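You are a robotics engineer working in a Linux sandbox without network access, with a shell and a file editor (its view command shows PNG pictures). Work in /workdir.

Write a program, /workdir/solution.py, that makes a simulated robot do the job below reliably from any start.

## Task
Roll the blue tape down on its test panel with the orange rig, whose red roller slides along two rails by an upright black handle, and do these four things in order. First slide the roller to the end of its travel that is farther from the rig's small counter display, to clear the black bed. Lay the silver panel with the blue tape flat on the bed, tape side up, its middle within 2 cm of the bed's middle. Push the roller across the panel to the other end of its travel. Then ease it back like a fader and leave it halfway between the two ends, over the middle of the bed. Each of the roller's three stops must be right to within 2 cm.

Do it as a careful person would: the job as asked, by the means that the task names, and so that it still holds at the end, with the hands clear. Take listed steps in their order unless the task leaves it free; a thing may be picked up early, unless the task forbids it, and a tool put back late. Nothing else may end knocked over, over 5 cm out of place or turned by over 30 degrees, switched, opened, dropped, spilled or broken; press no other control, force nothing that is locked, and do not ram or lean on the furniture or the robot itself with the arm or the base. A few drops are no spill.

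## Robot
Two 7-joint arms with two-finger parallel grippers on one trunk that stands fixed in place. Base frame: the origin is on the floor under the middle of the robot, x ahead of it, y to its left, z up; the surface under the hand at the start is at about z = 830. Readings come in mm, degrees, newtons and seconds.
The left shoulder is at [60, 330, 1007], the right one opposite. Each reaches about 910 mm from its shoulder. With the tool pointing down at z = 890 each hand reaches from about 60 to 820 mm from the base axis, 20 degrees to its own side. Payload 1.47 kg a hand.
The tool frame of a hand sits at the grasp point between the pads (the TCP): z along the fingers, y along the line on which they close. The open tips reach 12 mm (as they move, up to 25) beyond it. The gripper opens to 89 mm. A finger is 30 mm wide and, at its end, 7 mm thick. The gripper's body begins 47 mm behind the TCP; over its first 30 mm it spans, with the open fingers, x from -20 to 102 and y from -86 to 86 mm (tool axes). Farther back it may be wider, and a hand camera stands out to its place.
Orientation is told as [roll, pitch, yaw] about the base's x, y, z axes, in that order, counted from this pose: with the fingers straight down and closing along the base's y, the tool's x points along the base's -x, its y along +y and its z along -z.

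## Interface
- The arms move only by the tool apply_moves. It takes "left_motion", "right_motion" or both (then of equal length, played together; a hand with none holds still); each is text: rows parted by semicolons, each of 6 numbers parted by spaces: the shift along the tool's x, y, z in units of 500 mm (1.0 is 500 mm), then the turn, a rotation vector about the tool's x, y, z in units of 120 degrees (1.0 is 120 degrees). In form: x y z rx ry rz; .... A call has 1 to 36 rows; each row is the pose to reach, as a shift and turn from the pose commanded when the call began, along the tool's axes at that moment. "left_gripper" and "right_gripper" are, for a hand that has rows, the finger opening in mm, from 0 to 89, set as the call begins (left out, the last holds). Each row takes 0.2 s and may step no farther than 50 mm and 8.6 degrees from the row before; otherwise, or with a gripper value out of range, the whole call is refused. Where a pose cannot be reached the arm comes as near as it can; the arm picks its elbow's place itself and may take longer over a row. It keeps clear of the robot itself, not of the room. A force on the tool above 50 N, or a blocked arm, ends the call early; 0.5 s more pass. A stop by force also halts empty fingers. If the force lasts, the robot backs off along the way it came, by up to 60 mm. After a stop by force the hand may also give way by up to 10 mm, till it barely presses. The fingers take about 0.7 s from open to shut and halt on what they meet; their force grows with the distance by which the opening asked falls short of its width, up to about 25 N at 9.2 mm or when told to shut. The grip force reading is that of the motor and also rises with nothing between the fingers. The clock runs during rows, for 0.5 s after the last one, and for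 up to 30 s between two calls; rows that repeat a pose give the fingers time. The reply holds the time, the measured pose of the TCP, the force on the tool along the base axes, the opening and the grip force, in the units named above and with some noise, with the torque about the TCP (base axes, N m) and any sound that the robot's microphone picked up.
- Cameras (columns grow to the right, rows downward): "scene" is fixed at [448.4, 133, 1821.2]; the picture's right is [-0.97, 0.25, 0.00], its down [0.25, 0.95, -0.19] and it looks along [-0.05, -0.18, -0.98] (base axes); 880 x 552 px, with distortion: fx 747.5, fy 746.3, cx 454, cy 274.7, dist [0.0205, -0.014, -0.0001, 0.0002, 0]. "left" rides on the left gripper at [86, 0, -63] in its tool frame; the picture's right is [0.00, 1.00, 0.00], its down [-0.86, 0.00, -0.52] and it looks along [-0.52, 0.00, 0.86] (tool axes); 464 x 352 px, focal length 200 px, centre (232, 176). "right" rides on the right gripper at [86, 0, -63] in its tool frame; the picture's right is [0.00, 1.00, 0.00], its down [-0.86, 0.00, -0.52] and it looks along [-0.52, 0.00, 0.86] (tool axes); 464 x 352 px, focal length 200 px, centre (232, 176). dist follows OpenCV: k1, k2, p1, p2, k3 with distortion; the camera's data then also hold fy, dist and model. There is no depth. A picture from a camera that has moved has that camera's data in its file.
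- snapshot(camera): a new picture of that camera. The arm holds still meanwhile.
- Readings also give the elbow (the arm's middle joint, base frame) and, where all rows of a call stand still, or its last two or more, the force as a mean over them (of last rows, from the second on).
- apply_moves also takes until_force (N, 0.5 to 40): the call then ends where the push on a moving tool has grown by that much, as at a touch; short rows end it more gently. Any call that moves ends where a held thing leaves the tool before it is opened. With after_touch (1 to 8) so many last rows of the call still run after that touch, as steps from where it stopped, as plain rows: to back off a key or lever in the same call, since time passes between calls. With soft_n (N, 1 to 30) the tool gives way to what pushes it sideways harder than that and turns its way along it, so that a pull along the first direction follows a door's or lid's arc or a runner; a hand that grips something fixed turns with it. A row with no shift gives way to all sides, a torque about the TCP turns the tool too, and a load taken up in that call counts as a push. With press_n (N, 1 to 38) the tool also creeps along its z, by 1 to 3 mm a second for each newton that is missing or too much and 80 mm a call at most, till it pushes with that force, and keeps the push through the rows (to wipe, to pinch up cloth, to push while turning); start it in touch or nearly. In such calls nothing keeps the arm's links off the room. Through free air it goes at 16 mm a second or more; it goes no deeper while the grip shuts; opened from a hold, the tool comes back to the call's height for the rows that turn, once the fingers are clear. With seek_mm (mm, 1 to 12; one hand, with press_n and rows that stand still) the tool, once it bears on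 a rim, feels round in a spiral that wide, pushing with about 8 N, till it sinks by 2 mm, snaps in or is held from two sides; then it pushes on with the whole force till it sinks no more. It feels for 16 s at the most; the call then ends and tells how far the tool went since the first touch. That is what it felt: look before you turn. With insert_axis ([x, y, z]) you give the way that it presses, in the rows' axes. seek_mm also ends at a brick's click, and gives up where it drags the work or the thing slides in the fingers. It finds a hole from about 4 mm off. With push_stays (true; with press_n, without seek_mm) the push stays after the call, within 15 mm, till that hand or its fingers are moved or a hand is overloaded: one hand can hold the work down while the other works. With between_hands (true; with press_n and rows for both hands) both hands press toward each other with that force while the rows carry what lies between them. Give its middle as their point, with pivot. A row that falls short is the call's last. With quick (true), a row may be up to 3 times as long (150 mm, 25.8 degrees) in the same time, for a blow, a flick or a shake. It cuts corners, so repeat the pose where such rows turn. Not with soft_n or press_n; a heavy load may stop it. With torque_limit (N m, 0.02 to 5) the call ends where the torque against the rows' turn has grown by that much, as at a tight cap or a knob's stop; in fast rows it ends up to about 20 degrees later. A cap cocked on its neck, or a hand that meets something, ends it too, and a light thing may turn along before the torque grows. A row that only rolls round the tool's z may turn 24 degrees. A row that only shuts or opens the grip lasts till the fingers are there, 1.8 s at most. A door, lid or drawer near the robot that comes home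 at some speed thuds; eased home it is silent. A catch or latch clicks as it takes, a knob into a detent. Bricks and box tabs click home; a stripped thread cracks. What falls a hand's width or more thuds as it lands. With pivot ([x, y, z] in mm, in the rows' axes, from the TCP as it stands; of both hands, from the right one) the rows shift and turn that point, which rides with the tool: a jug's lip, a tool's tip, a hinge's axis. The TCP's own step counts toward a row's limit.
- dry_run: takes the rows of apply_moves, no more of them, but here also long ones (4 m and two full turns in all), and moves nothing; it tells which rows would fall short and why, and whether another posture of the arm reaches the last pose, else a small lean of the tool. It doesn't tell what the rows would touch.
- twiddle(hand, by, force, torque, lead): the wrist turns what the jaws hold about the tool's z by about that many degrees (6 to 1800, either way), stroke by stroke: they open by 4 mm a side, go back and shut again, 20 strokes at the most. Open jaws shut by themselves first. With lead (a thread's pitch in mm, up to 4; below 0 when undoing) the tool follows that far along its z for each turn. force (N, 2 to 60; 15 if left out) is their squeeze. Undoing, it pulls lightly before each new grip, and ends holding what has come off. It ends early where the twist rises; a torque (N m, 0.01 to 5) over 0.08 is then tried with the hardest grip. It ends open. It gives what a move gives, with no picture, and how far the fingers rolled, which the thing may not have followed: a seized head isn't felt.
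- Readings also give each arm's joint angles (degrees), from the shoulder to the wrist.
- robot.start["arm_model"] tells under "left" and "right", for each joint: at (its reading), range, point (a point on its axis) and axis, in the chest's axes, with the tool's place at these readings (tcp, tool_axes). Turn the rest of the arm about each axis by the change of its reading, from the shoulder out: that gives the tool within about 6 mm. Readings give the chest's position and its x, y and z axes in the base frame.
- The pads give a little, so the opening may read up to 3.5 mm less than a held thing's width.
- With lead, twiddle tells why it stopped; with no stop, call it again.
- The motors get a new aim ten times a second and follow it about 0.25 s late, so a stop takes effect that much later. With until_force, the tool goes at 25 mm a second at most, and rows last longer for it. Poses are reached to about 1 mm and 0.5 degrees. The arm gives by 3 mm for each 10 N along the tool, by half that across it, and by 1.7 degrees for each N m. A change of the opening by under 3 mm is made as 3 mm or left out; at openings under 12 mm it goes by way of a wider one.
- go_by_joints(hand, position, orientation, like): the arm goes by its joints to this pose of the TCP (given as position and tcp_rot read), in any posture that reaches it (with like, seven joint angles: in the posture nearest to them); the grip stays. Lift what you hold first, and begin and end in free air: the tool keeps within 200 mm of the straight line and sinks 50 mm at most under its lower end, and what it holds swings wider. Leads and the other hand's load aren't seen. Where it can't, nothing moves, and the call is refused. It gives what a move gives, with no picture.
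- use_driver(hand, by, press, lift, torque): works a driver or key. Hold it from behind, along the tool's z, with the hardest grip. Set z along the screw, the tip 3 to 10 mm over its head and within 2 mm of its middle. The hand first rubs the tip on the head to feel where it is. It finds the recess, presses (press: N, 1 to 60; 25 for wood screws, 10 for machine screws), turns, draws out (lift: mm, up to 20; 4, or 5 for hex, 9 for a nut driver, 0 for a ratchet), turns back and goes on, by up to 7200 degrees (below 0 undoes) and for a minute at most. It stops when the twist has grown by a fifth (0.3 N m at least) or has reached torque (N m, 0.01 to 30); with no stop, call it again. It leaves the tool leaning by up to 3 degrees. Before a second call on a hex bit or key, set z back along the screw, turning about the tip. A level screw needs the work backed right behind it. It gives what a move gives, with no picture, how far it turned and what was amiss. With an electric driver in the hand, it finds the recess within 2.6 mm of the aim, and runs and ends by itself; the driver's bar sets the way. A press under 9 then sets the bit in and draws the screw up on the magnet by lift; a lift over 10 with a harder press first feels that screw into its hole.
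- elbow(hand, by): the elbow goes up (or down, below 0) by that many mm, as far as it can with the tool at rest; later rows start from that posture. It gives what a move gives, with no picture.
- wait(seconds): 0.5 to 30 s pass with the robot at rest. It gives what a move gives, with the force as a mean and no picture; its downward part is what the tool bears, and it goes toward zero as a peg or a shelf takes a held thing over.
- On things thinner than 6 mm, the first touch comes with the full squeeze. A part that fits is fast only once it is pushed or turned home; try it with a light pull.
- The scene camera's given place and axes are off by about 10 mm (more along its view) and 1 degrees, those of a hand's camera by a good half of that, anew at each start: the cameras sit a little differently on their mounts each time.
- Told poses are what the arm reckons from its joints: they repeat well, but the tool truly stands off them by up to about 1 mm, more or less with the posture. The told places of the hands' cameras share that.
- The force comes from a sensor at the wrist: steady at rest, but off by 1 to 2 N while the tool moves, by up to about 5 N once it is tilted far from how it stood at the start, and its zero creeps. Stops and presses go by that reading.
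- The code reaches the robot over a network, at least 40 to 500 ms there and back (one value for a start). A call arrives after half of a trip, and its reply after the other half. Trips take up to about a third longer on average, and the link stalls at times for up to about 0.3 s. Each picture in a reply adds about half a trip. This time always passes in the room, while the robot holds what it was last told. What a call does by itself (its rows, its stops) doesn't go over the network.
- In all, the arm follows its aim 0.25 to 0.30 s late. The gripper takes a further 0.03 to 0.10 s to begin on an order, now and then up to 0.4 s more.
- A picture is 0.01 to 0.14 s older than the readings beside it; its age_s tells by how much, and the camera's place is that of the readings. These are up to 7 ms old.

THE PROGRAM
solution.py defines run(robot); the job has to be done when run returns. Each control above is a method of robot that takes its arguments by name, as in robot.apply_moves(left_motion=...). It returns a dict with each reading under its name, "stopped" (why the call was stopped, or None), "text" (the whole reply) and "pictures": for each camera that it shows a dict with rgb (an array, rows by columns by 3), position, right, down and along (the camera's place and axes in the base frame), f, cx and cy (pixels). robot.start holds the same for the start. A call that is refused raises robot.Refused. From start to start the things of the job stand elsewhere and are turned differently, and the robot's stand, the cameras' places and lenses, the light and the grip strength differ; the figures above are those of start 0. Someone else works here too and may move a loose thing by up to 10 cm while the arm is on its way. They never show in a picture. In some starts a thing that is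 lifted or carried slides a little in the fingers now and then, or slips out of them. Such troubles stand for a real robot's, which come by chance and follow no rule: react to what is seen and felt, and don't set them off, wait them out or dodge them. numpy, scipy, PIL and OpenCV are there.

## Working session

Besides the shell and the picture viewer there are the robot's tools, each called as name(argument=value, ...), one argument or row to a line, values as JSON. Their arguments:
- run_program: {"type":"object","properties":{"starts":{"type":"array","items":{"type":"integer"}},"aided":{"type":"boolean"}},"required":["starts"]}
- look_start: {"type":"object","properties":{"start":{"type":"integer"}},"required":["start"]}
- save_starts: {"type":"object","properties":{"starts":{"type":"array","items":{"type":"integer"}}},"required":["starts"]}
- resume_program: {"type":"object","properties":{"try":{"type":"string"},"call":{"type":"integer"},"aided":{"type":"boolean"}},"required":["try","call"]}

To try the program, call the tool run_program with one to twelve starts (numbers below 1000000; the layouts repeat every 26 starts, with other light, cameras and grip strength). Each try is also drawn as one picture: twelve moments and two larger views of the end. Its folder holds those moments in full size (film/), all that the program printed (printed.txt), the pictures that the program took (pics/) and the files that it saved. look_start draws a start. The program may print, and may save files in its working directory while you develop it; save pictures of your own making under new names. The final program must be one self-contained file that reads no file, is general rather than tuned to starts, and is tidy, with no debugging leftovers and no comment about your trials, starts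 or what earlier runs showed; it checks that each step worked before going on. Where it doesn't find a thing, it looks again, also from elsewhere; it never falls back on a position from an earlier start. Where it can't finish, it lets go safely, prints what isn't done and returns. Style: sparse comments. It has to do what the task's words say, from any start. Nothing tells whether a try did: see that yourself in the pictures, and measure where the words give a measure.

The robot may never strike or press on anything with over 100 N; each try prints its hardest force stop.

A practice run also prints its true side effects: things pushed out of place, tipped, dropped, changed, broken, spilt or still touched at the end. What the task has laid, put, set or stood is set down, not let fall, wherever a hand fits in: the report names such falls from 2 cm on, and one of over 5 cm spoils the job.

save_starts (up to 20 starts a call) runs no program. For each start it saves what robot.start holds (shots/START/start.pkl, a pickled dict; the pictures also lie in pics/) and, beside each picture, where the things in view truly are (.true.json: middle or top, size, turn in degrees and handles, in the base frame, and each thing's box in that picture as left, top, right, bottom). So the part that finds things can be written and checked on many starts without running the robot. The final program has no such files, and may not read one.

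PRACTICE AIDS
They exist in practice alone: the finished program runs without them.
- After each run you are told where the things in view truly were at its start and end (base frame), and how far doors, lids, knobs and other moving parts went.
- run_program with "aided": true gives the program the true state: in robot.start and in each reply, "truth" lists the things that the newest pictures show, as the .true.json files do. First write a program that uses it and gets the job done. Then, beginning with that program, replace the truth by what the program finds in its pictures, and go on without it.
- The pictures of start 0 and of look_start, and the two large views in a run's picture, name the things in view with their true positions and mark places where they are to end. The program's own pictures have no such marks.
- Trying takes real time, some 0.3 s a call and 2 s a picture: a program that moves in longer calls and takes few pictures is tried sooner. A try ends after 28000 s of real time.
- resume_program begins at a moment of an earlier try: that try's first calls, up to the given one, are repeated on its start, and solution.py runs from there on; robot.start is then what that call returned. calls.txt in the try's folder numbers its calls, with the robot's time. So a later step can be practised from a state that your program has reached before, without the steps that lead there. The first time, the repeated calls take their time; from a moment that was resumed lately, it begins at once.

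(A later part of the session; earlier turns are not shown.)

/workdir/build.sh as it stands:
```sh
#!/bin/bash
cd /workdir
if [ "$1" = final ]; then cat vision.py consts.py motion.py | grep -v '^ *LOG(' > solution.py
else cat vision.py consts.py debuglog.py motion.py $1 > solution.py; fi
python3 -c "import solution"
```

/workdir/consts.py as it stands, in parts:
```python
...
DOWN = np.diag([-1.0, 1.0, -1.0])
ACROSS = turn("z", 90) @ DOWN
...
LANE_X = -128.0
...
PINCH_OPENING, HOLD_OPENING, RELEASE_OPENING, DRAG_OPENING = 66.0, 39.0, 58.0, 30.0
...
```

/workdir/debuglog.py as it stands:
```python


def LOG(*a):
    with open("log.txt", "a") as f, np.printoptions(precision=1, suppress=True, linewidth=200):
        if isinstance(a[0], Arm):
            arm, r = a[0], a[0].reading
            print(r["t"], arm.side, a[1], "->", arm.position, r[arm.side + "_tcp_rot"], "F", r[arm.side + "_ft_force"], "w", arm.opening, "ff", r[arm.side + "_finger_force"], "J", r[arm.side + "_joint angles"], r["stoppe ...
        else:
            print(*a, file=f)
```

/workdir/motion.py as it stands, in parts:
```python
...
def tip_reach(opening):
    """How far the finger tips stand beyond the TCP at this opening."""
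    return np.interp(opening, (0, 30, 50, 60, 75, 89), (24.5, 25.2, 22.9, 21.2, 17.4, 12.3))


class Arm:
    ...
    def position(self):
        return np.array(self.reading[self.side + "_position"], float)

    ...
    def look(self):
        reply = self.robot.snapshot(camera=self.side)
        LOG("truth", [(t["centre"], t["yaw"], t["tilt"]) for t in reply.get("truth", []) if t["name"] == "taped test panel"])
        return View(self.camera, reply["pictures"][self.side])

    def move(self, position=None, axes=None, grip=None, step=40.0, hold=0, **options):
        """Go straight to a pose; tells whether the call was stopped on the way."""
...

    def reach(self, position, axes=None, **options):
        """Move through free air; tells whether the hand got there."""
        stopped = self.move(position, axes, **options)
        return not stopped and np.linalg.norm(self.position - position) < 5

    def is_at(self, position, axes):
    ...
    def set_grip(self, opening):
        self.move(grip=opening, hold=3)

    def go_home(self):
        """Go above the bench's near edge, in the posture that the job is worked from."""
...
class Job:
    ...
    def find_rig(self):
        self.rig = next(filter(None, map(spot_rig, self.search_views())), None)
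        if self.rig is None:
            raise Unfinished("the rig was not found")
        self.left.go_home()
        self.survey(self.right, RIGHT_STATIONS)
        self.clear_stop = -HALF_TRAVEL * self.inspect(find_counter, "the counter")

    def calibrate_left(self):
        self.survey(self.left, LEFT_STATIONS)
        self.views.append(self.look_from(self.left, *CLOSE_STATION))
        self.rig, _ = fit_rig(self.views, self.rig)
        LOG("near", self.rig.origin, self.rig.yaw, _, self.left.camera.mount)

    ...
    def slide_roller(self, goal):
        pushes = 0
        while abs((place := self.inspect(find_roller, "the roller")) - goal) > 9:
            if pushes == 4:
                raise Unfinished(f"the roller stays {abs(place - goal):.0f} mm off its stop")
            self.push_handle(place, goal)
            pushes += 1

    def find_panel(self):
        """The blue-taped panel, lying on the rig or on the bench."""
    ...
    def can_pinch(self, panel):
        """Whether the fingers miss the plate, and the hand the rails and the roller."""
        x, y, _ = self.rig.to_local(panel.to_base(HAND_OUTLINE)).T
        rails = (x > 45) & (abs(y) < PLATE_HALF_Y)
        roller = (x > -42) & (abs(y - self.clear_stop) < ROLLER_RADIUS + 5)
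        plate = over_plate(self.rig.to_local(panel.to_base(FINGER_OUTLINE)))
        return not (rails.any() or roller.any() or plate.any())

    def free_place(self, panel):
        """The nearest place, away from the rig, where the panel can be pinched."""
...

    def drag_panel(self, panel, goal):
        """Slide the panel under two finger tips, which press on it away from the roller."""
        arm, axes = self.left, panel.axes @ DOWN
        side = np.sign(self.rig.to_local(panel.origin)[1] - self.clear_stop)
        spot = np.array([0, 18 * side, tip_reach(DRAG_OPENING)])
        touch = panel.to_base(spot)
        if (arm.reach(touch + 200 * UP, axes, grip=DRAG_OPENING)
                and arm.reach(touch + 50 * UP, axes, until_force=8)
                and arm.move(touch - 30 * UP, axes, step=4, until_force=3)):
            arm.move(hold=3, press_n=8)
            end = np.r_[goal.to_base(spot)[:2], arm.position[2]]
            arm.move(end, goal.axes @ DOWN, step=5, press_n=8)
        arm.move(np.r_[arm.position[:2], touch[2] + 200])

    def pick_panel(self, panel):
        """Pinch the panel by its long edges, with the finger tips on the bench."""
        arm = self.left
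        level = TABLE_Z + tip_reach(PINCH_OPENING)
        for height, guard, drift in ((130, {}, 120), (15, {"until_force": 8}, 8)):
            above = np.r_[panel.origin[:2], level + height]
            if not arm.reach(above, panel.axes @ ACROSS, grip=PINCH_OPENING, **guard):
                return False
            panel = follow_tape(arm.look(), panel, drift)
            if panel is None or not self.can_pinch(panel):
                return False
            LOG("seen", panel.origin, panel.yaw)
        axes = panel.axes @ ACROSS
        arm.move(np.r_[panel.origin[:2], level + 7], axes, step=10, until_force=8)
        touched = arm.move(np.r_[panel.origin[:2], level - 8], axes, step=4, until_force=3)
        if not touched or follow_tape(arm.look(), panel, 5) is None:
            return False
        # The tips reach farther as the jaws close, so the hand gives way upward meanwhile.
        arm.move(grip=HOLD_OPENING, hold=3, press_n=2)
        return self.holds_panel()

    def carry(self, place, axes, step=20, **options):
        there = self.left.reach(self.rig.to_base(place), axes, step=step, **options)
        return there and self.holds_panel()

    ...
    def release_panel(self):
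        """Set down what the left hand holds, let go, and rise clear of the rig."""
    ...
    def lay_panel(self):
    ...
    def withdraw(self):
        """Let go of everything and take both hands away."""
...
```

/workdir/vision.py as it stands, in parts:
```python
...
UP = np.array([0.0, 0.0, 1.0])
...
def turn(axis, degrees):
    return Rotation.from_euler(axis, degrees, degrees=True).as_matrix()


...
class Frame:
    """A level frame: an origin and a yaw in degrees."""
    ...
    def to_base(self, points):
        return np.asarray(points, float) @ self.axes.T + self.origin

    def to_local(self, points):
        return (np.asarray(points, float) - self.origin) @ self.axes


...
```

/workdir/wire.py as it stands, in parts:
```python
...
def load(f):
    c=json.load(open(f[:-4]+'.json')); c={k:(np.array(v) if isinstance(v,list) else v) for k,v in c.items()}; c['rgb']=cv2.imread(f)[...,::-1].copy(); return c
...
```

```bash
cd /workdir && grep -n "^True\|^False\|^\[" runs/017_start2008/printed.txt; cat runs/017_start2008/log.txt | cut -c1-250; cat harness_drop.py; sed -n '20,85p' runs/016_start2006/calls.txt | awk '{printf "%s:%s%s ", $1,$2,($4=="snapshot"?"S":"")}'; echo; python3 - <<'EOF'
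import json,glob
L={}
for s in range(26):
    for c in (s,)+tuple(k for k in range(100,140) if k%26==s):
        f=glob.glob(f'shots/{c}/**/*.true.json',recursive=True)
        for g in f:
            t=json.load(open(g))
            t=t if isinstance(t,list) else t.get('things',t)
            for o in t:
                if 'bed' in o['name']: L[s]=o.get('top',o.get('centre'))
print(L)
EOF
```

```text
2:[ 501.71253796 -152.98384032  883.2       ]
3:False
truth []
panel [-28.7  -5.    3. ] 1.2076857089996338
73.1 left [ 501.7 -153.  1083.2] -> [ 493.6 -139.2 1084.2] [-1.0, 1.1, 8.5] F [0.3, 0.0, -0.1] w 29.6 ff 0.0 J [43.3, 51.3, 16.6, 20.9, -12.1, 108.2, -121.5] None []
73.9 left [ 493.6 -139.2 1083.2] -> [ 493.2 -138.9 1083.9] [-0.9, 1.1, 8.6] F [0.3, 0.3, -0.1] w 29.6 ff 0.1 J [42.3, 48.0, 15.9, 27.2, -10.8, 105.3, -121.2] None []
74.7 left [ 501.7 -153.  1083.2] -> [ 493.8 -140.1 1084.1] [-1.1, 1.0, 8.1] F [0.1, 0.2, 0.2] w 29.6 ff 0.1 J [42.9, 49.4, 15.4, 24.5, -10.7, 106.4, -121.9] None []


# ---- practice only: put the panel in an awkward place first
CASES = {(-96,299):("drop",-56,0,0), (-84,312):("drag",62,281,0), (-94,299):("drag",20,280,0), (-81,344):("drag",-86,170,0),
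         (-115,382):("drop",-25,22,8), (-89,348):("drop",-48,-15,-10), (-114,338):("drop",-70,0,15), (-19,308):("drag",75,330,30),
         (-165,385):("drag",-150,420,-35), (-79,319):("drop",-100,0,25), (-36,349):("drag",60,440,10), (-97,430):("drag",-100,525,0)}
def run(robot):
    job = Job(robot)
    try:
        job.find_rig(); job.slide_roller(120); job.right.go_home(); job.survey_left()
        p = job.find_panel(); q = job.rig.to_local(p.origin)[:2]
        how, x, y, yaw = CASES[min(CASES, key=lambda s: np.linalg.norm(q - s))]
        if how == "drag":
            if y < 250:
                job.drag_panel(p, Frame(job.rig.to_base((x - 5, q[1], -22)), 0)); p = job.find_panel()
            for _ in range(2):
                job.drag_panel(p, Frame(job.rig.to_base((x, y, -22)), yaw)); p = job.find_panel()
        else:
            for _ in range(3):
                if job.pick_panel(p): break
                job.release_panel(); p = job.find_panel()
            a = job.rig.to_local(job.left.position); up = job.rig.axes @ ACROSS; t = turn("z", yaw) @ up
            (job.carry(a + (0, 0, 10), None) and job.carry((LANE_X, a[1] + 15, a[2] + 10), None) and job.carry((LANE_X, y, a[2] + 10), up)
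             and job.carry((LANE_X, y, 33), t) and job.carry((x, y, 33), t))
            job.left.set_grip(66); job.left.move(job.left.position + (-10, 0, 10)); job.release_panel()
        LOG("DROPPED", how, x, y, yaw)
        job.lay_panel()
    except Unfinished as r:
        print("Not done:", r)
20:36.8S 21:39.9 22:40.0S 23:41.6 24:41.7S 25:43.4 26:43.5S 27:45.6 28:45.7S 29:51.0 30:51.1S 31:52.7 32:54.7 33:54.8S 34:56.2 35:56.3S 36:58.9 37:59.0S 38:65.1 39:65.2S 40:66.1 41:67.6 42:67.7S 43:69.5 44:70.8 45:72.3 46:73.9 47:75.3 48:77.3 49:77.4S 50:78.9 51:79.0S 52:81.6 53:81.7S 54:87.8 55:87.8S 56:88.8 57:90.2 58:90.3S 59:92.1 60:93.3 61:95.8 62:98.8 63:100.4 64:101.8 65:103.2 66:103.3S 67:104.7 68:104.8S 69:110.1 70:110.2S 71:111.2 72:112.5 73:112.6S 74:114.2 75:115.4 76:116.2 77:118.6 78:118.7S 79:120.0 80:121.7 81:123.1 82:124.3 83:125.6 84:127.2 85:128.3 
{0: [530.0, -130.0, 855.0], 1: [480.0, -80.0, 855.0], 2: [530.0, -130.0, 855.0], 3: [530.0, -130.0, 855.0], 4: [630.0, -130.0, 855.0], 5: [530.0, -180.0, 855.0], 6: [530.0, -130.0, 855.0], 7: [480.0, -130.0, 855.0], 8: [530.0, -130.0, 855.0], 9: [580.0, -80.0, 855.0], 10: [480.0, -130.0, 855.0], 11: [480.0, -80.0, 855.0], 12: [530.0, -80.0, 855.0], 13: [530.0, -130.0, 855.0], 14: [480.0, -130.0, 855.0], 15: [530.0, -130.0, 855.0], 16: [480.0, -130.0, 855.0], 17: [580.0, -180.0, 855.0], 18: [530.0, -180.0, 855.0], 19: [530.0, -80.0, 855.0], 20: [480.0, -130.0, 855.0], 21: [580.0, -130.0, 855.0], 22: [530.0, -80.0, 855.0], 23: [530.0, -80.0, 855.0], 24: [480.0, -80.0, 855.0], 25: [580.0, -180.0, 855.0]}
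```

View /workdir/runs/016_start2006/film.png

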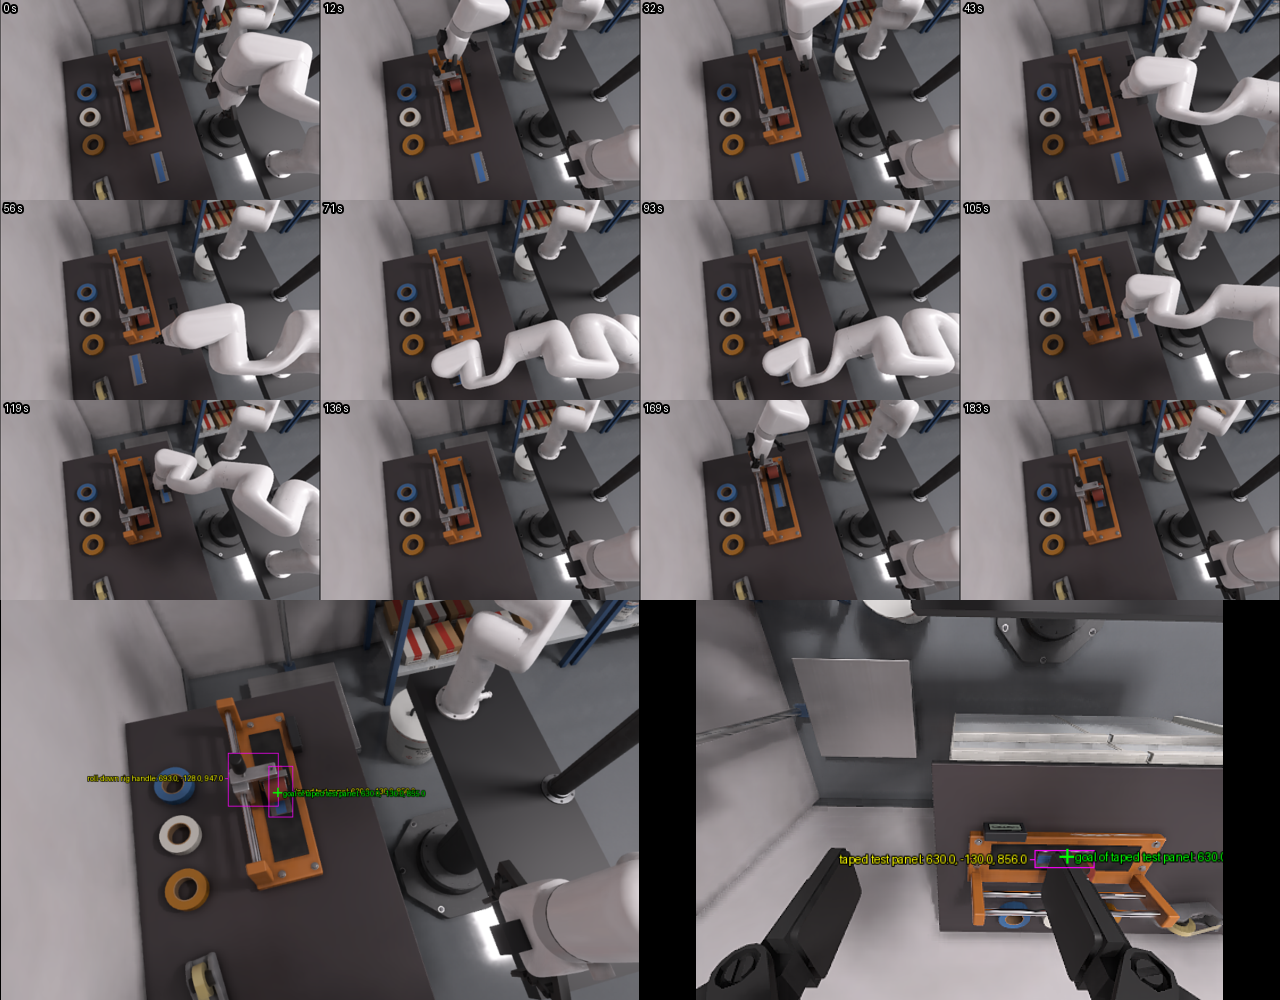

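```bash
cd /workdir && python3 - <<'EOF'
s=open('motion.py').read()
s=s.replace('''    def reach(self, position, axes=None, **options):
        """Move through free air; tells whether the hand got there."""
        stopped = self.move(position, axes, **options)
        return not stopped and np.linalg.norm(self.position - position) < 5
''','''    def reach(self, position, axes=None, slack=5, **options):
        """Move through free air; tells whether the hand got there."""
        stopped = self.move(position, axes, **options)
        return not stopped and np.linalg.norm(self.position - position) < slack
''')
old=s[s.index('    def drag_panel'):s.index('    def pick_panel')]
new='''    def drag_panel(self, panel, goal):
        """Slide the panel under the nearer hand's finger tips, set on it away from the roller."""
        side = np.sign(self.rig.to_local(panel.origin)[1] - self.clear_stop)
        spot = np.array([0, 18 * side, tip_reach(DRAG_OPENING)])
        touch, axes = panel.to_base(spot), panel.axes @ DOWN
        arm, idle = (self.left, self.right) if touch[1] > 0 else (self.right, self.left)
        idle.go_home()
        if (arm.reach(touch + 200 * UP, axes, grip=DRAG_OPENING, slack=80)
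                and arm.reach(touch + 50 * UP, axes, until_force=8)
                and arm.move(touch - 30 * UP, axes, step=4, until_force=3)):
            arm.move(hold=3, press_n=8)
            end = np.r_[goal.to_base(spot)[:2], arm.position[2]]
            arm.move(end, goal.axes @ DOWN, step=5, press_n=8)
        arm.move(np.r_[arm.position[:2], touch[2] + 200])
        self.right.go_home()

'''
s=s.replace(old,new)
s=s.replace('''for height, guard, drift in ((130, {}, 120), (15, {"until_force": 8}, 8)):''','''for height, guard, drift in ((130, {"slack": 80}, 120), (15, {"until_force": 8}, 8)):''')
open('motion.py','w').write(s)
EOF
cat > harness_drop.py <<'EOF'


# ---- practice only: let go of the panel somewhere on its way, then lay it
def run(robot):
    job = Job(robot)
    rng = np.random.default_rng(int(robot.start["pictures"]["left"]["rgb"].sum()))
    try:
        job.left.go_home(); job.right.go_home()
        job.find_rig(); job.slide_roller(120); job.right.go_home(); job.calibrate_left()
        for trial in range(3):
            x, y, yaw = [rng.uniform(-105, -72), rng.uniform(-72, -50), rng.uniform(-50, -15)][trial], rng.uniform(-15, 15), rng.uniform(-8, 8)
            for _ in range(8):
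                p = job.find_panel()
                if job.rig.to_local(p.origin)[2] > 0: break
                if not job.can_pinch(p):
                    job.drag_panel(p, job.free_place(p)); continue
                if not job.pick_panel(p):
                    job.release_panel(); continue
                a = job.rig.to_local(job.left.position); up = job.rig.axes @ ACROSS; t = turn("z", yaw) @ up
                ok = (job.carry(a + (0, 0, 10), None) and job.carry((LANE_X, a[1] + 15, a[2] + 10), None) and job.carry((LANE_X, y, a[2] + 10), up)
                      and job.carry((LANE_X, y, 33), t) and job.carry((x, y, 33), t))
                job.left.set_grip(66); job.left.move(job.left.position + (-10, 0, 10)); job.release_panel()
                if ok:
                    LOG("DROPPED", x, y, yaw)
                    break
        job.lay_panel()
    except Unfinished as r:
        print("Not done:", r)
    job.withdraw()
EOF
./build.sh harness_drop.py; python3 -c "
for l in (4,5,17,25,21,9,18,0): print(l, [s for s in range(300,400) if s%26==l])"
```

```text
4 [316, 342, 368, 394]
5 [317, 343, 369, 395]
17 [303, 329, 355, 381]
25 [311, 337, 363, 389]
21 [307, 333, 359, 385]
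9 [321, 347, 373, 399]
18 [304, 330, 356, 382]
0 [312, 338, 364, 390]
```

run_program(
  starts=[316,342,368,317,303,329,311,337,307,321,304,312],
  aided=true,
)

```text
start 316: the program ran to its end; ended at 148 s after 84 calls; force stops 0; side effects: tape panel tipped; picture: runs/018_start316/film.png
truly, at the start (base frame, mm): roll-down rig handle middle [693.0, -180.0, 947.0], slid to 170.0 (shut 0.0, open 240.0); taped test panel middle [610.0, 212.0, 831.0], turned -89.0 degrees; roll-down rig bed top [630.0, -130.0, 855.0], turned -90.0 degrees; roll-down rig fork middle [630.0, -180.0, 937.0], slid to -0.0 (shut 0.0, open 12.0)
truly, at the end (base frame, mm): roll-down rig handle middle [693.0, -10.0, 947.0], slid to -0.0 (shut 0.0, open 240.0); taped test panel middle [524.0, -139.0, 831.0], turned -92.0 degrees; roll-down rig bed top [630.0, -130.0, 855.0], turned -90.0 degrees; bench vice jaw middle [455.0, 630.0, 900.0], slid to 0.0 (shut 0.0, open 80.0)
truly, parts that move: roll-down rig handle slides from 0 (shut) to 240 (open) mm: 170 at the start, -0 to 170 on the way, -0 at the end; roll-down rig fork slides from 0 (shut) to 12 (open) mm: -0 at the start, -0 to -0 on the way, -0 at the end; bench vice jaw slides from 0 (shut) to 80 (open) mm: 0 at the start, 0 to 0 on the way, 0 at the end; bench vice screw bar turns from 0 (shut) to 200 (open) degrees: 0 at the start, 0 to 0 on the way, 0 at the end; roll-down rig roller turns from 0 (shut) to 360 (open) degrees: -0 at the start, -0 to -0 on the way, -0 at the end; second goods-in bench drawer slides from 0 (shut) to 360 (open) mm: 0 at the start, 0 to 0 on the way, 0 at the end; first goods-in bench drawer slides from 0 (shut) to 360 (open) mm: 0 at the start, 0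 to 0 on the way, 0 at the end
Not done: the panel with the blue tape was not found

start 342: the program ran to its end; ended at 256 s after 134 calls; force stops 0; side effects: none; picture: runs/018_start342/film.png
truly, at the start (base frame, mm): roll-down rig handle middle [693.0, -180.0, 947.0], slid to 170.0 (shut 0.0, open 240.0); taped test panel middle [610.0, 212.0, 831.0], turned -89.0 degrees; roll-down rig bed top [630.0, -130.0, 855.0], turned -90.0 degrees; roll-down rig fork middle [630.0, -180.0, 937.0], slid to -0.0 (shut 0.0, open 12.0)
truly, at the end (base frame, mm): roll-down rig handle middle [693.0, -10.0, 947.0], slid to -0.0 (shut 0.0, open 240.0); taped test panel middle [626.0, -127.0, 856.0], turned -88.0 degrees; roll-down rig bed top [630.0, -130.0, 855.0], turned -90.0 degrees
truly, parts that move: roll-down rig handle slides from 0 (shut) to 240 (open) mm: 170 at the start, -0 to 170.2 on the way, -0 at the end; roll-down rig fork slides from 0 (shut) to 12 (open) mm: -0 at the start, -0 to -0 on the way, -0 at the end; bench vice jaw slides from 0 (shut) to 80 (open) mm: 0 at the start, 0 to 0 on the way, 0 at the end; roll-down rig roller turns from 0 (shut) to 360 (open) degrees: -0 at the start, -0 to -0 on the way, -0 at the end; second goods-in bench drawer slides from 0 (shut) to 360 (open) mm: 0 at the start, 0 to 0 on the way, 0 at the end

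start 368: the program ran to its end; ended at 269 s after 141 calls; force stops 0; side effects: none; picture: runs/018_start368/film.png
truly, at the start (base frame, mm): roll-down rig handle middle [693.0, -180.0, 947.0], slid to 170.0 (shut 0.0, open 240.0); taped test panel middle [610.0, 212.0, 831.0], turned -89.0 degrees; roll-down rig bed top [630.0, -130.0, 855.0], turned -90.0 degrees; roll-down rig fork middle [630.0, -180.0, 937.0], slid to -0.0 (shut 0.0, open 12.0); roll-down rig roller middle [630.0, -180.0, 897.0], turned to -0.0 degrees (shut 0.0, open 360.0)
truly, at the end (base frame, mm): roll-down rig handle middle [693.0, -10.0, 947.0], slid to -0.0 (shut 0.0, open 240.0); taped test panel middle [627.0, -136.0, 856.0], turned -91.0 degrees; roll-down rig bed top [630.0, -130.0, 855.0], turned -90.0 degrees; bench vice jaw middle [455.0, 630.0, 900.0], slid to 0.0 (shut 0.0, open 80.0); bench vice screw bar middle [380.0, 630.0, 876.0], turned to 0.0 degrees (shut 0.0, open 200.0)
truly, parts that move: roll-down rig handle slides from 0 (shut) to 240 (open) mm: 170 at the start, -0 to 170 on the way, -0 at the end; roll-down rig fork slides from 0 (shut) to 12 (open) mm: -0 at the start, -0 to -0 on the way, -0 at the end; roll-down rig roller turns from 0 (shut) to 360 (open) degrees: -0 at the start, -0 to -0 on the way, -0 at the end; bench vice jaw slides from 0 (shut) to 80 (open) mm: 0 at the start, 0 to 0 on the way, 0 at the end; bench vice screw bar turns from 0 (shut) to 200 (open) degrees: 0 at the start, 0 to 0 on the way, 0 at the end; second goods-in bench drawer slides from 0 (shut) to 360 (open) mm: 0 at the start, 0 to 0 on the way, 0 at the end; first goods-in bench drawer slides from 0 (shut) to 360 (open) mm: 0 at the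 start, 0 to 0 on the way, 0 at the end

start 317: the program ran to its end; ended at 371 s after 197 calls; force stops 0; side effects: none; picture: runs/018_start317/film.png
truly, at the start (base frame, mm): roll-down rig handle middle [593.0, -230.0, 947.0], slid to 170.0 (shut 0.0, open 240.0); taped test panel middle [436.0, 119.0, 831.0], turned -89.0 degrees; roll-down rig bed top [530.0, -180.0, 855.0], turned -90.0 degrees; roll-down rig fork middle [530.0, -230.0, 937.0], slid to -0.0 (shut 0.0, open 12.0); roll-down rig roller middle [530.0, -230.0, 897.0], turned to -0.0 degrees (shut 0.0, open 360.0)
truly, at the end (base frame, mm): roll-down rig handle middle [593.0, -60.0, 947.0], slid to -0.0 (shut 0.0, open 240.0); taped test panel middle [528.0, -178.0, 856.0], turned -90.0 degrees; roll-down rig bed top [530.0, -180.0, 855.0], turned -90.0 degrees; taped test panel middle [577.0, 450.0, 831.0], turned -90.0 degrees; roll-down rig fork middle [530.0, -60.0, 937.0], slid to -0.0 (shut 0.0, open 12.0)
truly, parts that move: roll-down rig handle slides from 0 (shut) to 240 (open) mm: 170 at the start, -0 to 170 on the way, -0 at the end; roll-down rig fork slides from 0 (shut) to 12 (open) mm: -0 at the start, -0 to -0 on the way, -0 at the end; roll-down rig roller turns from 0 (shut) to 360 (open) degrees: -0 at the start, -0 to -0 on the way, -0 at the end; bench vice jaw slides from 0 (shut) to 80 (open) mm: 0 at the start, 0 to 0 on the way, 0 at the end; bench vice screw bar turns from 0 (shut) to 200 (open) degrees: 0 at the start, 0 to 0 on the way, 0 at the end; second goods-in bench drawer slides from 0 (shut) to 360 (open) mm: 0 at the start, 0 to 0 on the way, 0 at the end; first goods-in bench drawer slides from 0 (shut) to 360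 (open) mm: 0 at the start, 0 to 0 on the way, 0 at the end

start 303: the program ran to its end; ended at 207 s after 115 calls; force stops 0; side effects: none; picture: runs/018_start303/film.png
truly, at the start (base frame, mm): roll-down rig handle middle [643.0, -230.0, 947.0], slid to 170.0 (shut 0.0, open 240.0); taped test panel middle [492.0, 150.0, 831.0], turned -89.0 degrees; roll-down rig bed top [580.0, -180.0, 855.0], turned -90.0 degrees; roll-down rig fork middle [580.0, -230.0, 937.0], slid to -0.0 (shut 0.0, open 12.0); roll-down rig roller middle [580.0, -230.0, 897.0], turned to -0.0 degrees (shut 0.0, open 360.0)
truly, at the end (base frame, mm): roll-down rig handle middle [643.0, -60.0, 947.0], slid to -0.0 (shut 0.0, open 240.0); taped test panel middle [578.0, -181.0, 856.0], turned -90.0 degrees; roll-down rig bed top [580.0, -180.0, 855.0], turned -90.0 degrees; bench vice jaw middle [405.0, 580.0, 900.0], slid to 0.0 (shut 0.0, open 80.0); bench vice screw bar middle [330.0, 580.0, 876.0], turned to 0.0 degrees (shut 0.0, open 200.0)
truly, parts that move: roll-down rig handle slides from 0 (shut) to 240 (open) mm: 170 at the start, -0 to 170.4 on the way, -0 at the end; roll-down rig fork slides from 0 (shut) to 12 (open) mm: -0 at the start, -0 to -0 on the way, -0 at the end; roll-down rig roller turns from 0 (shut) to 360 (open) degrees: -0 at the start, -0 to -0 on the way, -0 at the end; bench vice jaw slides from 0 (shut) to 80 (open) mm: 0 at the start, 0 to 0 on the way, 0 at the end; bench vice screw bar turns from 0 (shut) to 200 (open) degrees: 0 at the start, 0 to 0 on the way, 0 at the end; second goods-in bench drawer slides from 0 (shut) to 360 (open) mm: 0 at the start, 0 to 0 on the way, 0 at the end; first goods-in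 bench drawer slides from 0 (shut) to 360 (open) mm: 0 at the start, 0 to 0 on the way, 0 at the end

start 329: the program ran to its end; ended at 197 s after 102 calls; force stops 0; side effects: tape panel tipped; picture: runs/018_start329/film.png
truly, at the start (base frame, mm): roll-down rig handle middle [643.0, -230.0, 947.0], slid to 170.0 (shut 0.0, open 240.0); taped test panel middle [492.0, 150.0, 831.0], turned -89.0 degrees; roll-down rig bed top [580.0, -180.0, 855.0], turned -90.0 degrees; roll-down rig fork middle [580.0, -230.0, 937.0], slid to -0.0 (shut 0.0, open 12.0); roll-down rig roller middle [580.0, -230.0, 897.0], turned to -0.0 degrees (shut 0.0, open 360.0)
truly, at the end (base frame, mm): roll-down rig handle middle [643.0, -60.0, 947.0], slid to -0.0 (shut 0.0, open 240.0); taped test panel middle [478.0, -168.0, 831.0], turned -92.0 degrees; roll-down rig bed top [580.0, -180.0, 855.0], turned -90.0 degrees
truly, parts that move: roll-down rig handle slides from 0 (shut) to 240 (open) mm: 170 at the start, -0 to 171.4 on the way, -0 at the end; roll-down rig fork slides from 0 (shut) to 12 (open) mm: -0 at the start, -0 to -0 on the way, -0 at the end; roll-down rig roller turns from 0 (shut) to 360 (open) degrees: -0 at the start, -0 to -0 on the way, -0 at the end; bench vice jaw slides from 0 (shut) to 80 (open) mm: 0 at the start, 0 to 0 on the way, 0 at the end; bench vice screw bar turns from 0 (shut) to 200 (open) degrees: 0 at the start, 0 to 0 on the way, 0 at the end; second goods-in bench drawer slides from 0 (shut) to 360 (open) mm: 0 at the start, 0 to 0 on the way, 0 at the end; first goods-in bench drawer slides from 0 (shut) to 360 (open) mm: 0 at the start, 0 to 0 on the way, 0 at the end
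Not done: the panel with the blue tape was not found

start 311: the program ran to its end; ended at 249 s after 121 calls; force stops 0; side effects: none; picture: runs/018_start311/film.png
truly, at the start (base frame, mm): roll-down rig handle middle [643.0, -230.0, 947.0], slid to 170.0 (shut 0.0, open 240.0); taped test panel middle [540.0, 109.0, 831.0], turned -89.0 degrees; roll-down rig bed top [580.0, -180.0, 855.0], turned -90.0 degrees; roll-down rig fork middle [580.0, -230.0, 937.0], slid to -0.0 (shut 0.0, open 12.0)
truly, at the end (base frame, mm): roll-down rig handle middle [643.0, -60.0, 947.0], slid to -0.0 (shut 0.0, open 240.0); taped test panel middle [580.0, -178.0, 856.0], turned -89.0 degrees; roll-down rig bed top [580.0, -180.0, 855.0], turned -90.0 degrees; bench vice jaw middle [405.0, 580.0, 900.0], slid to 0.0 (shut 0.0, open 80.0); bench vice screw bar middle [330.0, 580.0, 876.0], turned to 0.0 degrees (shut 0.0, open 200.0); taped test panel middle [598.0, 450.0, 831.0], turned -90.0 degrees
truly, parts that move: roll-down rig handle slides from 0 (shut) to 240 (open) mm: 170 at the start, -0 to 170 on the way, -0 at the end; roll-down rig fork slides from 0 (shut) to 12 (open) mm: -0 at the start, -0 to -0 on the way, -0 at the end; bench vice jaw slides from 0 (shut) to 80 (open) mm: 0 at the start, 0 to 0 on the way, 0 at the end; bench vice screw bar turns from 0 (shut) to 200 (open) degrees: 0 at the start, 0 to 0 on the way, 0 at the end; roll-down rig roller turns from 0 (shut) to 360 (open) degrees: -0 at the start, -0 to -0 on the way, -0 at the end; second goods-in bench drawer slides from 0 (shut) to 360 (open) mm: 0 at the start, 0 to 0 on the way, 0 at the end

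start 337: the program ran to its end; ended at 252 s after 114 calls; force stops 0; side effects: none; picture: runs/018_start337/film.png
truly, at the start (base frame, mm): roll-down rig handle middle [643.0, -230.0, 947.0], slid to 170.0 (shut 0.0, open 240.0); taped test panel middle [540.0, 109.0, 831.0], turned -89.0 degrees; roll-down rig bed top [580.0, -180.0, 855.0], turned -90.0 degrees; roll-down rig fork middle [580.0, -230.0, 937.0], slid to -0.0 (shut 0.0, open 12.0); roll-down rig roller middle [580.0, -230.0, 897.0], turned to -0.0 degrees (shut 0.0, open 360.0)
truly, at the end (base frame, mm): roll-down rig handle middle [643.0, -60.0, 947.0], slid to -0.0 (shut 0.0, open 240.0); taped test panel middle [577.0, -178.0, 856.0], turned -90.0 degrees; roll-down rig bed top [580.0, -180.0, 855.0], turned -90.0 degrees; taped test panel middle [598.0, 450.0, 831.0], turned -90.0 degrees
truly, parts that move: roll-down rig handle slides from 0 (shut) to 240 (open) mm: 170 at the start, -0 to 170.1 on the way, -0 at the end; roll-down rig fork slides from 0 (shut) to 12 (open) mm: -0 at the start, -0 to -0 on the way, -0 at the end; roll-down rig roller turns from 0 (shut) to 360 (open) degrees: -0 at the start, -0 to -0 on the way, -0 at the end; second goods-in bench drawer slides from 0 (shut) to 360 (open) mm: 0 at the start, 0 to 0 on the way, 0 at the end; first goods-in bench drawer slides from 0 (shut) to 360 (open) mm: 0 at the start, 0 to 0 on the way, 0 at the end

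start 307: the program ran to its end; ended at 241 s after 125 calls; force stops 0; side effects: none; picture: runs/018_start307/film.png
truly, at the start (base frame, mm): roll-down rig handle middle [643.0, -180.0, 947.0], slid to 170.0 (shut 0.0, open 240.0); taped test panel middle [510.0, 177.0, 831.0], turned -89.0 degrees; roll-down rig bed top [580.0, -130.0, 855.0], turned -90.0 degrees; roll-down rig fork middle [580.0, -180.0, 937.0], slid to -0.0 (shut 0.0, open 12.0)
truly, at the end (base frame, mm): roll-down rig handle middle [643.0, -10.0, 947.0], slid to -0.0 (shut 0.0, open 240.0); taped test panel middle [578.0, -128.0, 856.0], turned -90.0 degrees; roll-down rig bed top [580.0, -130.0, 855.0], turned -90.0 degrees
truly, parts that move: roll-down rig handle slides from 0 (shut) to 240 (open) mm: 170 at the start, -0 to 170.5 on the way, -0 at the end; roll-down rig fork slides from 0 (shut) to 12 (open) mm: -0 at the start, -0 to -0 on the way, -0 at the end; roll-down rig roller turns from 0 (shut) to 360 (open) degrees: -0 at the start, -0 to -0 on the way, -0 at the end; second goods-in bench drawer slides from 0 (shut) to 360 (open) mm: 0 at the start, 0 to 0 on the way, 0 at the end; first goods-in bench drawer slides from 0 (shut) to 360 (open) mm: 0 at the start, 0 to 0 on the way, 0 at the end

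start 321: the program ran to its end; ended at 342 s after 172 calls; force stops 0; side effects: none; picture: runs/018_start321/film.png
truly, at the start (base frame, mm): roll-down rig handle middle [643.0, -130.0, 947.0], slid to 170.0 (shut 0.0, open 240.0); taped test panel middle [520.0, 224.0, 831.0], turned -89.0 degrees; roll-down rig bed top [580.0, -80.0, 855.0], turned -90.0 degrees; roll-down rig fork middle [580.0, -130.0, 937.0], slid to -0.0 (shut 0.0, open 12.0); roll-down rig roller middle [580.0, -130.0, 897.0], turned to -0.0 degrees (shut 0.0, open 360.0)
truly, at the end (base frame, mm): roll-down rig handle middle [643.0, 40.0, 947.0], slid to -0.0 (shut 0.0, open 240.0); taped test panel middle [577.0, -80.0, 856.0], turned -89.0 degrees; roll-down rig bed top [580.0, -80.0, 855.0], turned -90.0 degrees; roll-down rig fork middle [580.0, 40.0, 937.0], slid to -0.0 (shut 0.0, open 12.0); roll-down rig roller middle [580.0, 40.0, 897.0], turned to -0.0 degrees (shut 0.0, open 360.0)
truly, parts that move: roll-down rig handle slides from 0 (shut) to 240 (open) mm: 170 at the start, -0 to 170 on the way, -0 at the end; roll-down rig fork slides from 0 (shut) to 12 (open) mm: -0 at the start, -0 to -0 on the way, -0 at the end; roll-down rig roller turns from 0 (shut) to 360 (open) degrees: -0 at the start, -0 to -0 on the way, -0 at the end; second goods-in bench drawer slides from 0 (shut) to 360 (open) mm: 0 at the start, 0 to 0 on the way, 0 at the end; first goods-in bench drawer slides from 0 (shut) to 360 (open) mm: 0 at the start, 0 to 0 on the way, 0 at the end

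start 304: the program ran to its end; ended at 205 s after 114 calls; force stops 0; side effects: none; picture: runs/018_start304/film.png
truly, at the start (base frame, mm): roll-down rig handle middle [593.0, -230.0, 947.0], slid to 170.0 (shut 0.0, open 240.0); taped test panel middle [412.0, 226.0, 831.0], turned -89.0 degrees; roll-down rig bed top [530.0, -180.0, 855.0], turned -90.0 degrees; roll-down rig fork middle [530.0, -230.0, 937.0], slid to -0.0 (shut 0.0, open 12.0); roll-down rig roller middle [530.0, -230.0, 897.0], turned to -0.0 degrees (shut 0.0, open 360.0)
truly, at the end (base frame, mm): roll-down rig handle middle [593.0, -60.0, 947.0], slid to -0.0 (shut 0.0, open 240.0); taped test panel middle [528.0, -180.0, 856.0], turned -89.0 degrees; roll-down rig bed top [530.0, -180.0, 855.0], turned -90.0 degrees; taped test panel middle [595.0, 450.0, 831.0], turned -90.0 degrees; roll-down rig fork middle [530.0, -60.0, 937.0], slid to -0.0 (shut 0.0, open 12.0)
truly, parts that move: roll-down rig handle slides from 0 (shut) to 240 (open) mm: 170 at the start, -0 to 170 on the way, -0 at the end; roll-down rig fork slides from 0 (shut) to 12 (open) mm: -0 at the start, -0 to -0 on the way, -0 at the end; roll-down rig roller turns from 0 (shut) to 360 (open) degrees: -0 at the start, -0 to -0 on the way, -0 at the end; second goods-in bench drawer slides from 0 (shut) to 360 (open) mm: 0 at the start, 0 to 0 on the way, 0 at the end; bench vice jaw slides from 0 (shut) to 80 (open) mm: 0 at the start, 0 to 0 on the way, 0 at the end; bench vice screw bar turns from 0 (shut) to 200 (open) degrees: 0 at the start, 0 to 0 on the way, 0 at the end

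start 312: the program ran to its end; ended at 215 s after 114 calls; force stops 0; side effects: none; picture: runs/018_start312/film.png
truly, at the start (base frame, mm): roll-down rig handle middle [593.0, -180.0, 947.0], slid to 170.0 (shut 0.0, open 240.0); taped test panel middle [434.0, 169.0, 831.0], turned -89.0 degrees; roll-down rig bed top [530.0, -130.0, 855.0], turned -90.0 degrees; roll-down rig fork middle [530.0, -180.0, 937.0], slid to -0.0 (shut 0.0, open 12.0); roll-down rig roller middle [530.0, -180.0, 897.0], turned to -0.0 degrees (shut 0.0, open 360.0)
truly, at the end (base frame, mm): roll-down rig handle middle [593.0, -10.0, 947.0], slid to -0.0 (shut 0.0, open 240.0); taped test panel middle [527.0, -129.0, 856.0], turned -89.0 degrees; roll-down rig bed top [530.0, -130.0, 855.0], turned -90.0 degrees; roll-down rig fork middle [530.0, -10.0, 937.0], slid to -0.0 (shut 0.0, open 12.0)
truly, parts that move: roll-down rig handle slides from 0 (shut) to 240 (open) mm: 170 at the start, 0 to 170.8 on the way, -0 at the end; roll-down rig fork slides from 0 (shut) to 12 (open) mm: -0 at the start, -0 to -0 on the way, -0 at the end; roll-down rig roller turns from 0 (shut) to 360 (open) degrees: -0 at the start, -0 to -0 on the way, -0 at the end; second goods-in bench drawer slides from 0 (shut) to 360 (open) mm: 0 at the start, 0 to 0 on the way, 0 at the end; first goods-in bench drawer slides from 0 (shut) to 360 (open) mm: 0 at the start, 0 to 0 on the way, 0 at the end
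```

```bash
cd /workdir && for d in runs/018_*; do echo "== $d"; grep -A3 DROPPED $d/log.txt | grep -E "DROPPED|truth" | cut -c1-120; grep -c "held thing left" $d/log.txt; done; ls runs/018_start316/pics | grep png | tr '\n' ' '
```

```text
== runs/018_start303
DROPPED -104.15446898382356 -13.903651143646282 -5.795691443909719
truth [([474.0, -194.0, 831.0], -96.0, 0)]
DROPPED -50.54972849145298 -6.245614357590522 -2.812748405590611
truth [([484.0, -186.0, 831.0], -94.0, 0)]
0
== runs/018_start304
DROPPED -96.7019557142409 -7.87738304912176 -2.633056067353291
truth [([432.0, -188.0, 831.0], -91.0, 0)]
DROPPED -53.61523173317948 -5.089153359815702 5.2231941078936295
truth [([438.0, -187.0, 831.0], -86.0, 0)]
DROPPED -22.17810114296622 -6.758565621183143 4.539585876737542
truth [([506.0, -186.0, 856.0], -85.0, 0)]
0
== runs/018_start307
DROPPED -94.85600571573235 6.97778257213529 0.4885599758873216
truth [([485.0, -121.0, 831.0], -90.0, 0)]
DROPPED -59.556910992690796 -10.051702607829975 -4.073237858070428
truth [([498.0, -136.0, 843.0], -90.0, 27)]
DROPPED -22.257182969462264 0.7134837149012689 -0.18372193896124323
truth [([557.0, -128.0, 856.0], -90.0, 0)]
0
== runs/018_start311
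DROPPED -93.83041659725427 1.598997018091417 3.4052973587632316
truth [([486.0, -178.0, 831.0], -87.0, 0)]
DROPPED -51.630457022207096 10.492749867950685 5.038600564178289
truth [([482.0, -170.0, 831.0], -95.0, 0)]
DROPPED -34.976873426838836 8.116902396409813 3.7979410141684298
truth [([545.0, -171.0, 856.0], -86.0, 0)]
0
== runs/018_start312
DROPPED -78.72400104709578 3.7294131275490443 -1.6762100374792759
truth [([442.0, -122.0, 831.0], -91.0, 0)]
DROPPED -50.596263820280825 -14.354274508596582 5.4314022534292725
truth [([433.0, -145.0, 831.0], -91.0, 0)]
DROPPED -40.78194188365871 -10.408845905564958 5.243688134792791
truth [([490.0, -139.0, 856.0], -85.0, 9)]
0
== runs/018_start316
DROPPED -83.74768690457215 5.3541152447811236 5.807734296460767
truth [([544.0, -126.0, 831.0], -91.0, 0)]
DROPPED -61.68861421234491 -13.06582810333586 -3.306726469587014
truth [([524.0, -139.0, 831.0], -92.0, 180)]
0
== runs/018_start317
DROPPED -98.09898641316215 -10.735661791932495 -0.4471476938455936
truth [([430.0, -192.0, 831.0], -90.0, 0)]
DROPPED -64.24092986391145 -1.6680782110779404 -6.332545481675391
truth [([450.0, -177.0, 843.0], -90.0, 28)]
DROPPED -33.80944530889346 7.7843802519058904 0.4800372720518258
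truth [([495.0, -171.0, 856.0], -89.0, 0)]
3
== runs/018_start321
DROPPED -84.65571137401659 9.933174788778484 -3.191045952191315
truth [([485.0, -65.0, 831.0], -88.0, 0)]
DROPPED -66.07869474016469 -4.735672561721257 7.178492544818091
truth [([498.0, -86.0, 843.0], -90.0, 27)]
DROPPED -35.03798657052051 -4.886371111005321 4.753140252874221
truth [([544.0, -85.0, 856.0], -85.0, 0)]
3
== runs/018_start329
DROPPED -74.84239215964757 6.689213728156581 -1.033695487288929
truth [([499.0, -170.0, 843.0], -90.0, 27)]
DROPPED -57.819277578343026 8.989603933424473 -3.3411606311309576
truth [([478.0, -168.0, 831.0], -92.0, 180)]
0
== runs/018_start337
DROPPED -94.69883171434716 -4.5794766544551955 2.281963525882368
truth [([484.0, -185.0, 831.0], -88.0, 0)]
DROPPED -69.34805974536121 -12.442473388673763 0.2446634564125354
truth [([494.0, -193.0, 831.0], -90.0, 0)]
DROPPED -27.39486419718648 -3.570907317402339 -7.933206122994511
truth [([552.0, -183.0, 856.0], -99.0, 0)]
0
== runs/018_start342
DROPPED -104.22716516244992 -4.732020538842875 -4.025837283209283
truth [([526.0, -136.0, 831.0], -95.0, 0)]
DROPPED -66.03629011054304 1.478843723318942 7.144361803876945
truth [([547.0, -133.0, 842.0], -90.0, 26)]
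DROPPED -25.156668787705584 10.180239083626024 3.9101629234395165
truth [([606.0, -121.0, 856.0], -87.0, 0)]
0
== runs/018_start368
DROPPED -101.42542506990053 10.62341767234836 -6.376940736924576
truth [([529.0, -122.0, 831.0], -96.0, 0)]
DROPPED -69.2063837437257 6.008453990410771 -0.41567255095463196
truth [([550.0, -128.0, 843.0], -90.0, 28)]
DROPPED -46.0649910956746 4.312140744402942 -6.478855632412401
truth [([576.0, -128.0, 854.0], -99.0, 9)]
1
000_left.png 000_right.png 000_scene.png 005_right.png 007_right.png 009_right.png 010_right.png 022_right.png 026_left.png 028_left.png 031_left.png 033_left.png 035_left.png 038_left.png 041_left.png 055_left.png 071_left.png 073_left.png 076_left.png 079_left.png 092_left.png 094_left.png 097_left.png 099_left.png 101_left.png 104_left.png 
```

View /workdir/runs/018_start316/film.png

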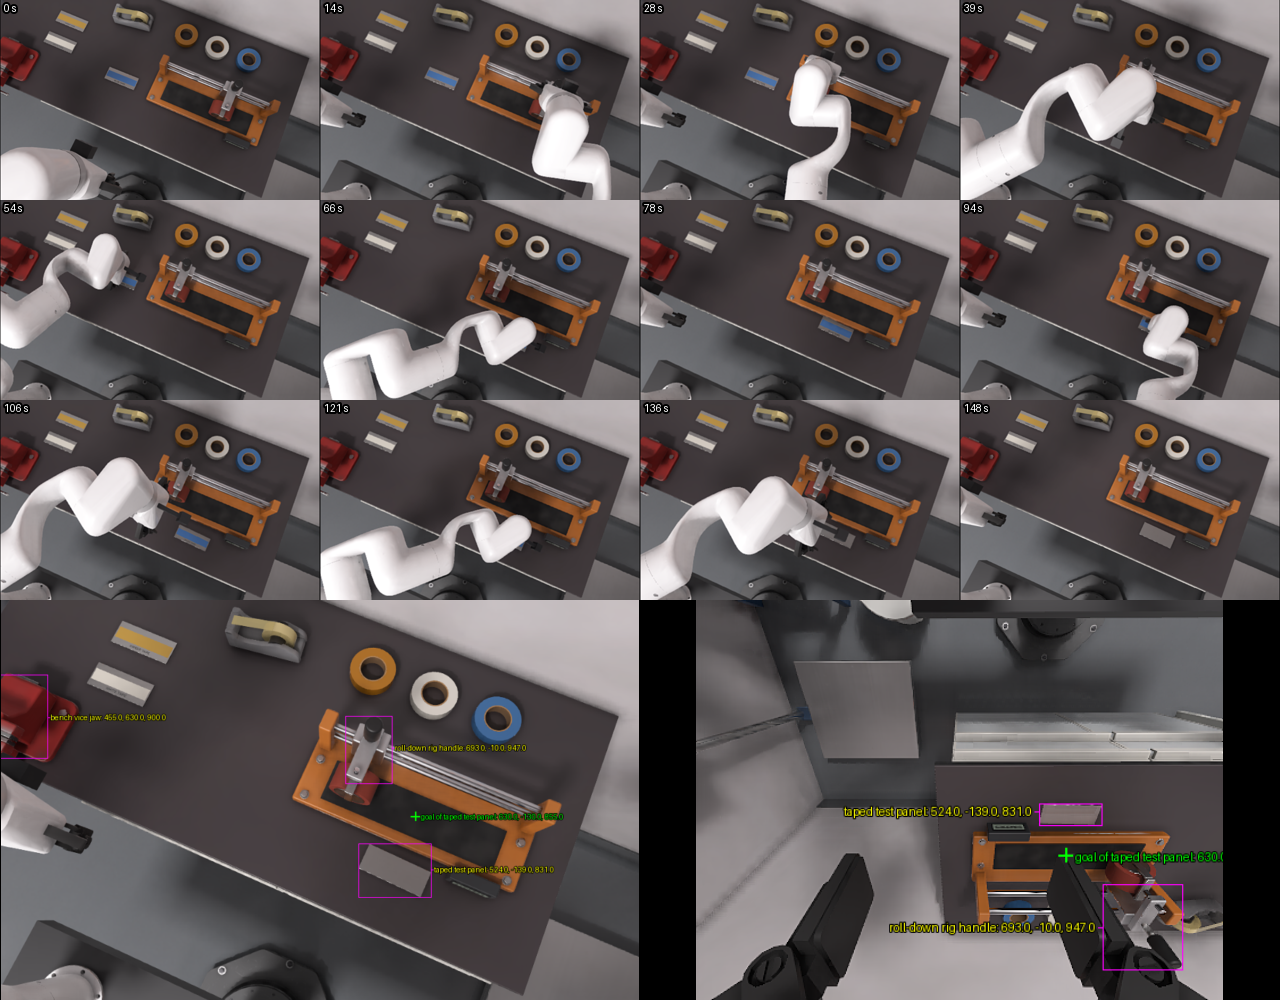

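```bash
cd /workdir && cat > harness_edge.py <<'EOF'


# ---- practice only: let go of the panel over the plate's edge, again and again
HEIGHT = 5
def run(robot):
    job = Job(robot)
    rng = np.random.default_rng(int(robot.start["pictures"]["left"]["rgb"].sum()))
    try:
        job.left.go_home(); job.right.go_home()
        job.find_rig(); job.slide_roller(120); job.right.go_home(); job.calibrate_left()
        for trial in range(9):
            x, y, yaw = rng.uniform(-65, -52), rng.uniform(-8, 8), rng.uniform(-3, 3)
            for _ in range(8):
                p = job.find_panel()
                if job.rig.to_local(p.origin)[2] > 0:
                    job.drag_panel(p, Frame(job.rig.to_base((-110, 0, 0)), job.rig.yaw)); continue
                if not job.can_pinch(p):
                    job.drag_panel(p, job.free_place(p)); continue
                if not job.pick_panel(p):
                    job.release_panel(); continue
                a = job.rig.to_local(job.left.position); up = job.rig.axes @ ACROSS; t = turn("z", yaw) @ up
                h = tip_reach(50) + HEIGHT
                ok = (job.carry(a + (0, 0, 10), None) and job.carry((LANE_X, a[1] + 15 * (a[1] > 200), a[2] + 10), None) and job.carry((LANE_X, y, a[2] + 10), up)
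                      and job.carry((LANE_X, y, h), t, step=10) and job.carry((x, y, h), t))
                if ok:
                    LOG("HELD"); job.left.look()
                job.left.set_grip(56); job.release_panel()
                if ok:
                    LOG("DROPPED", x, y, yaw)
                    break
        job.lay_panel()
    except Unfinished as r:
        print("Not done:", r)
    job.withdraw()
EOF
./build.sh harness_edge.py
```

```text
(no output)
```

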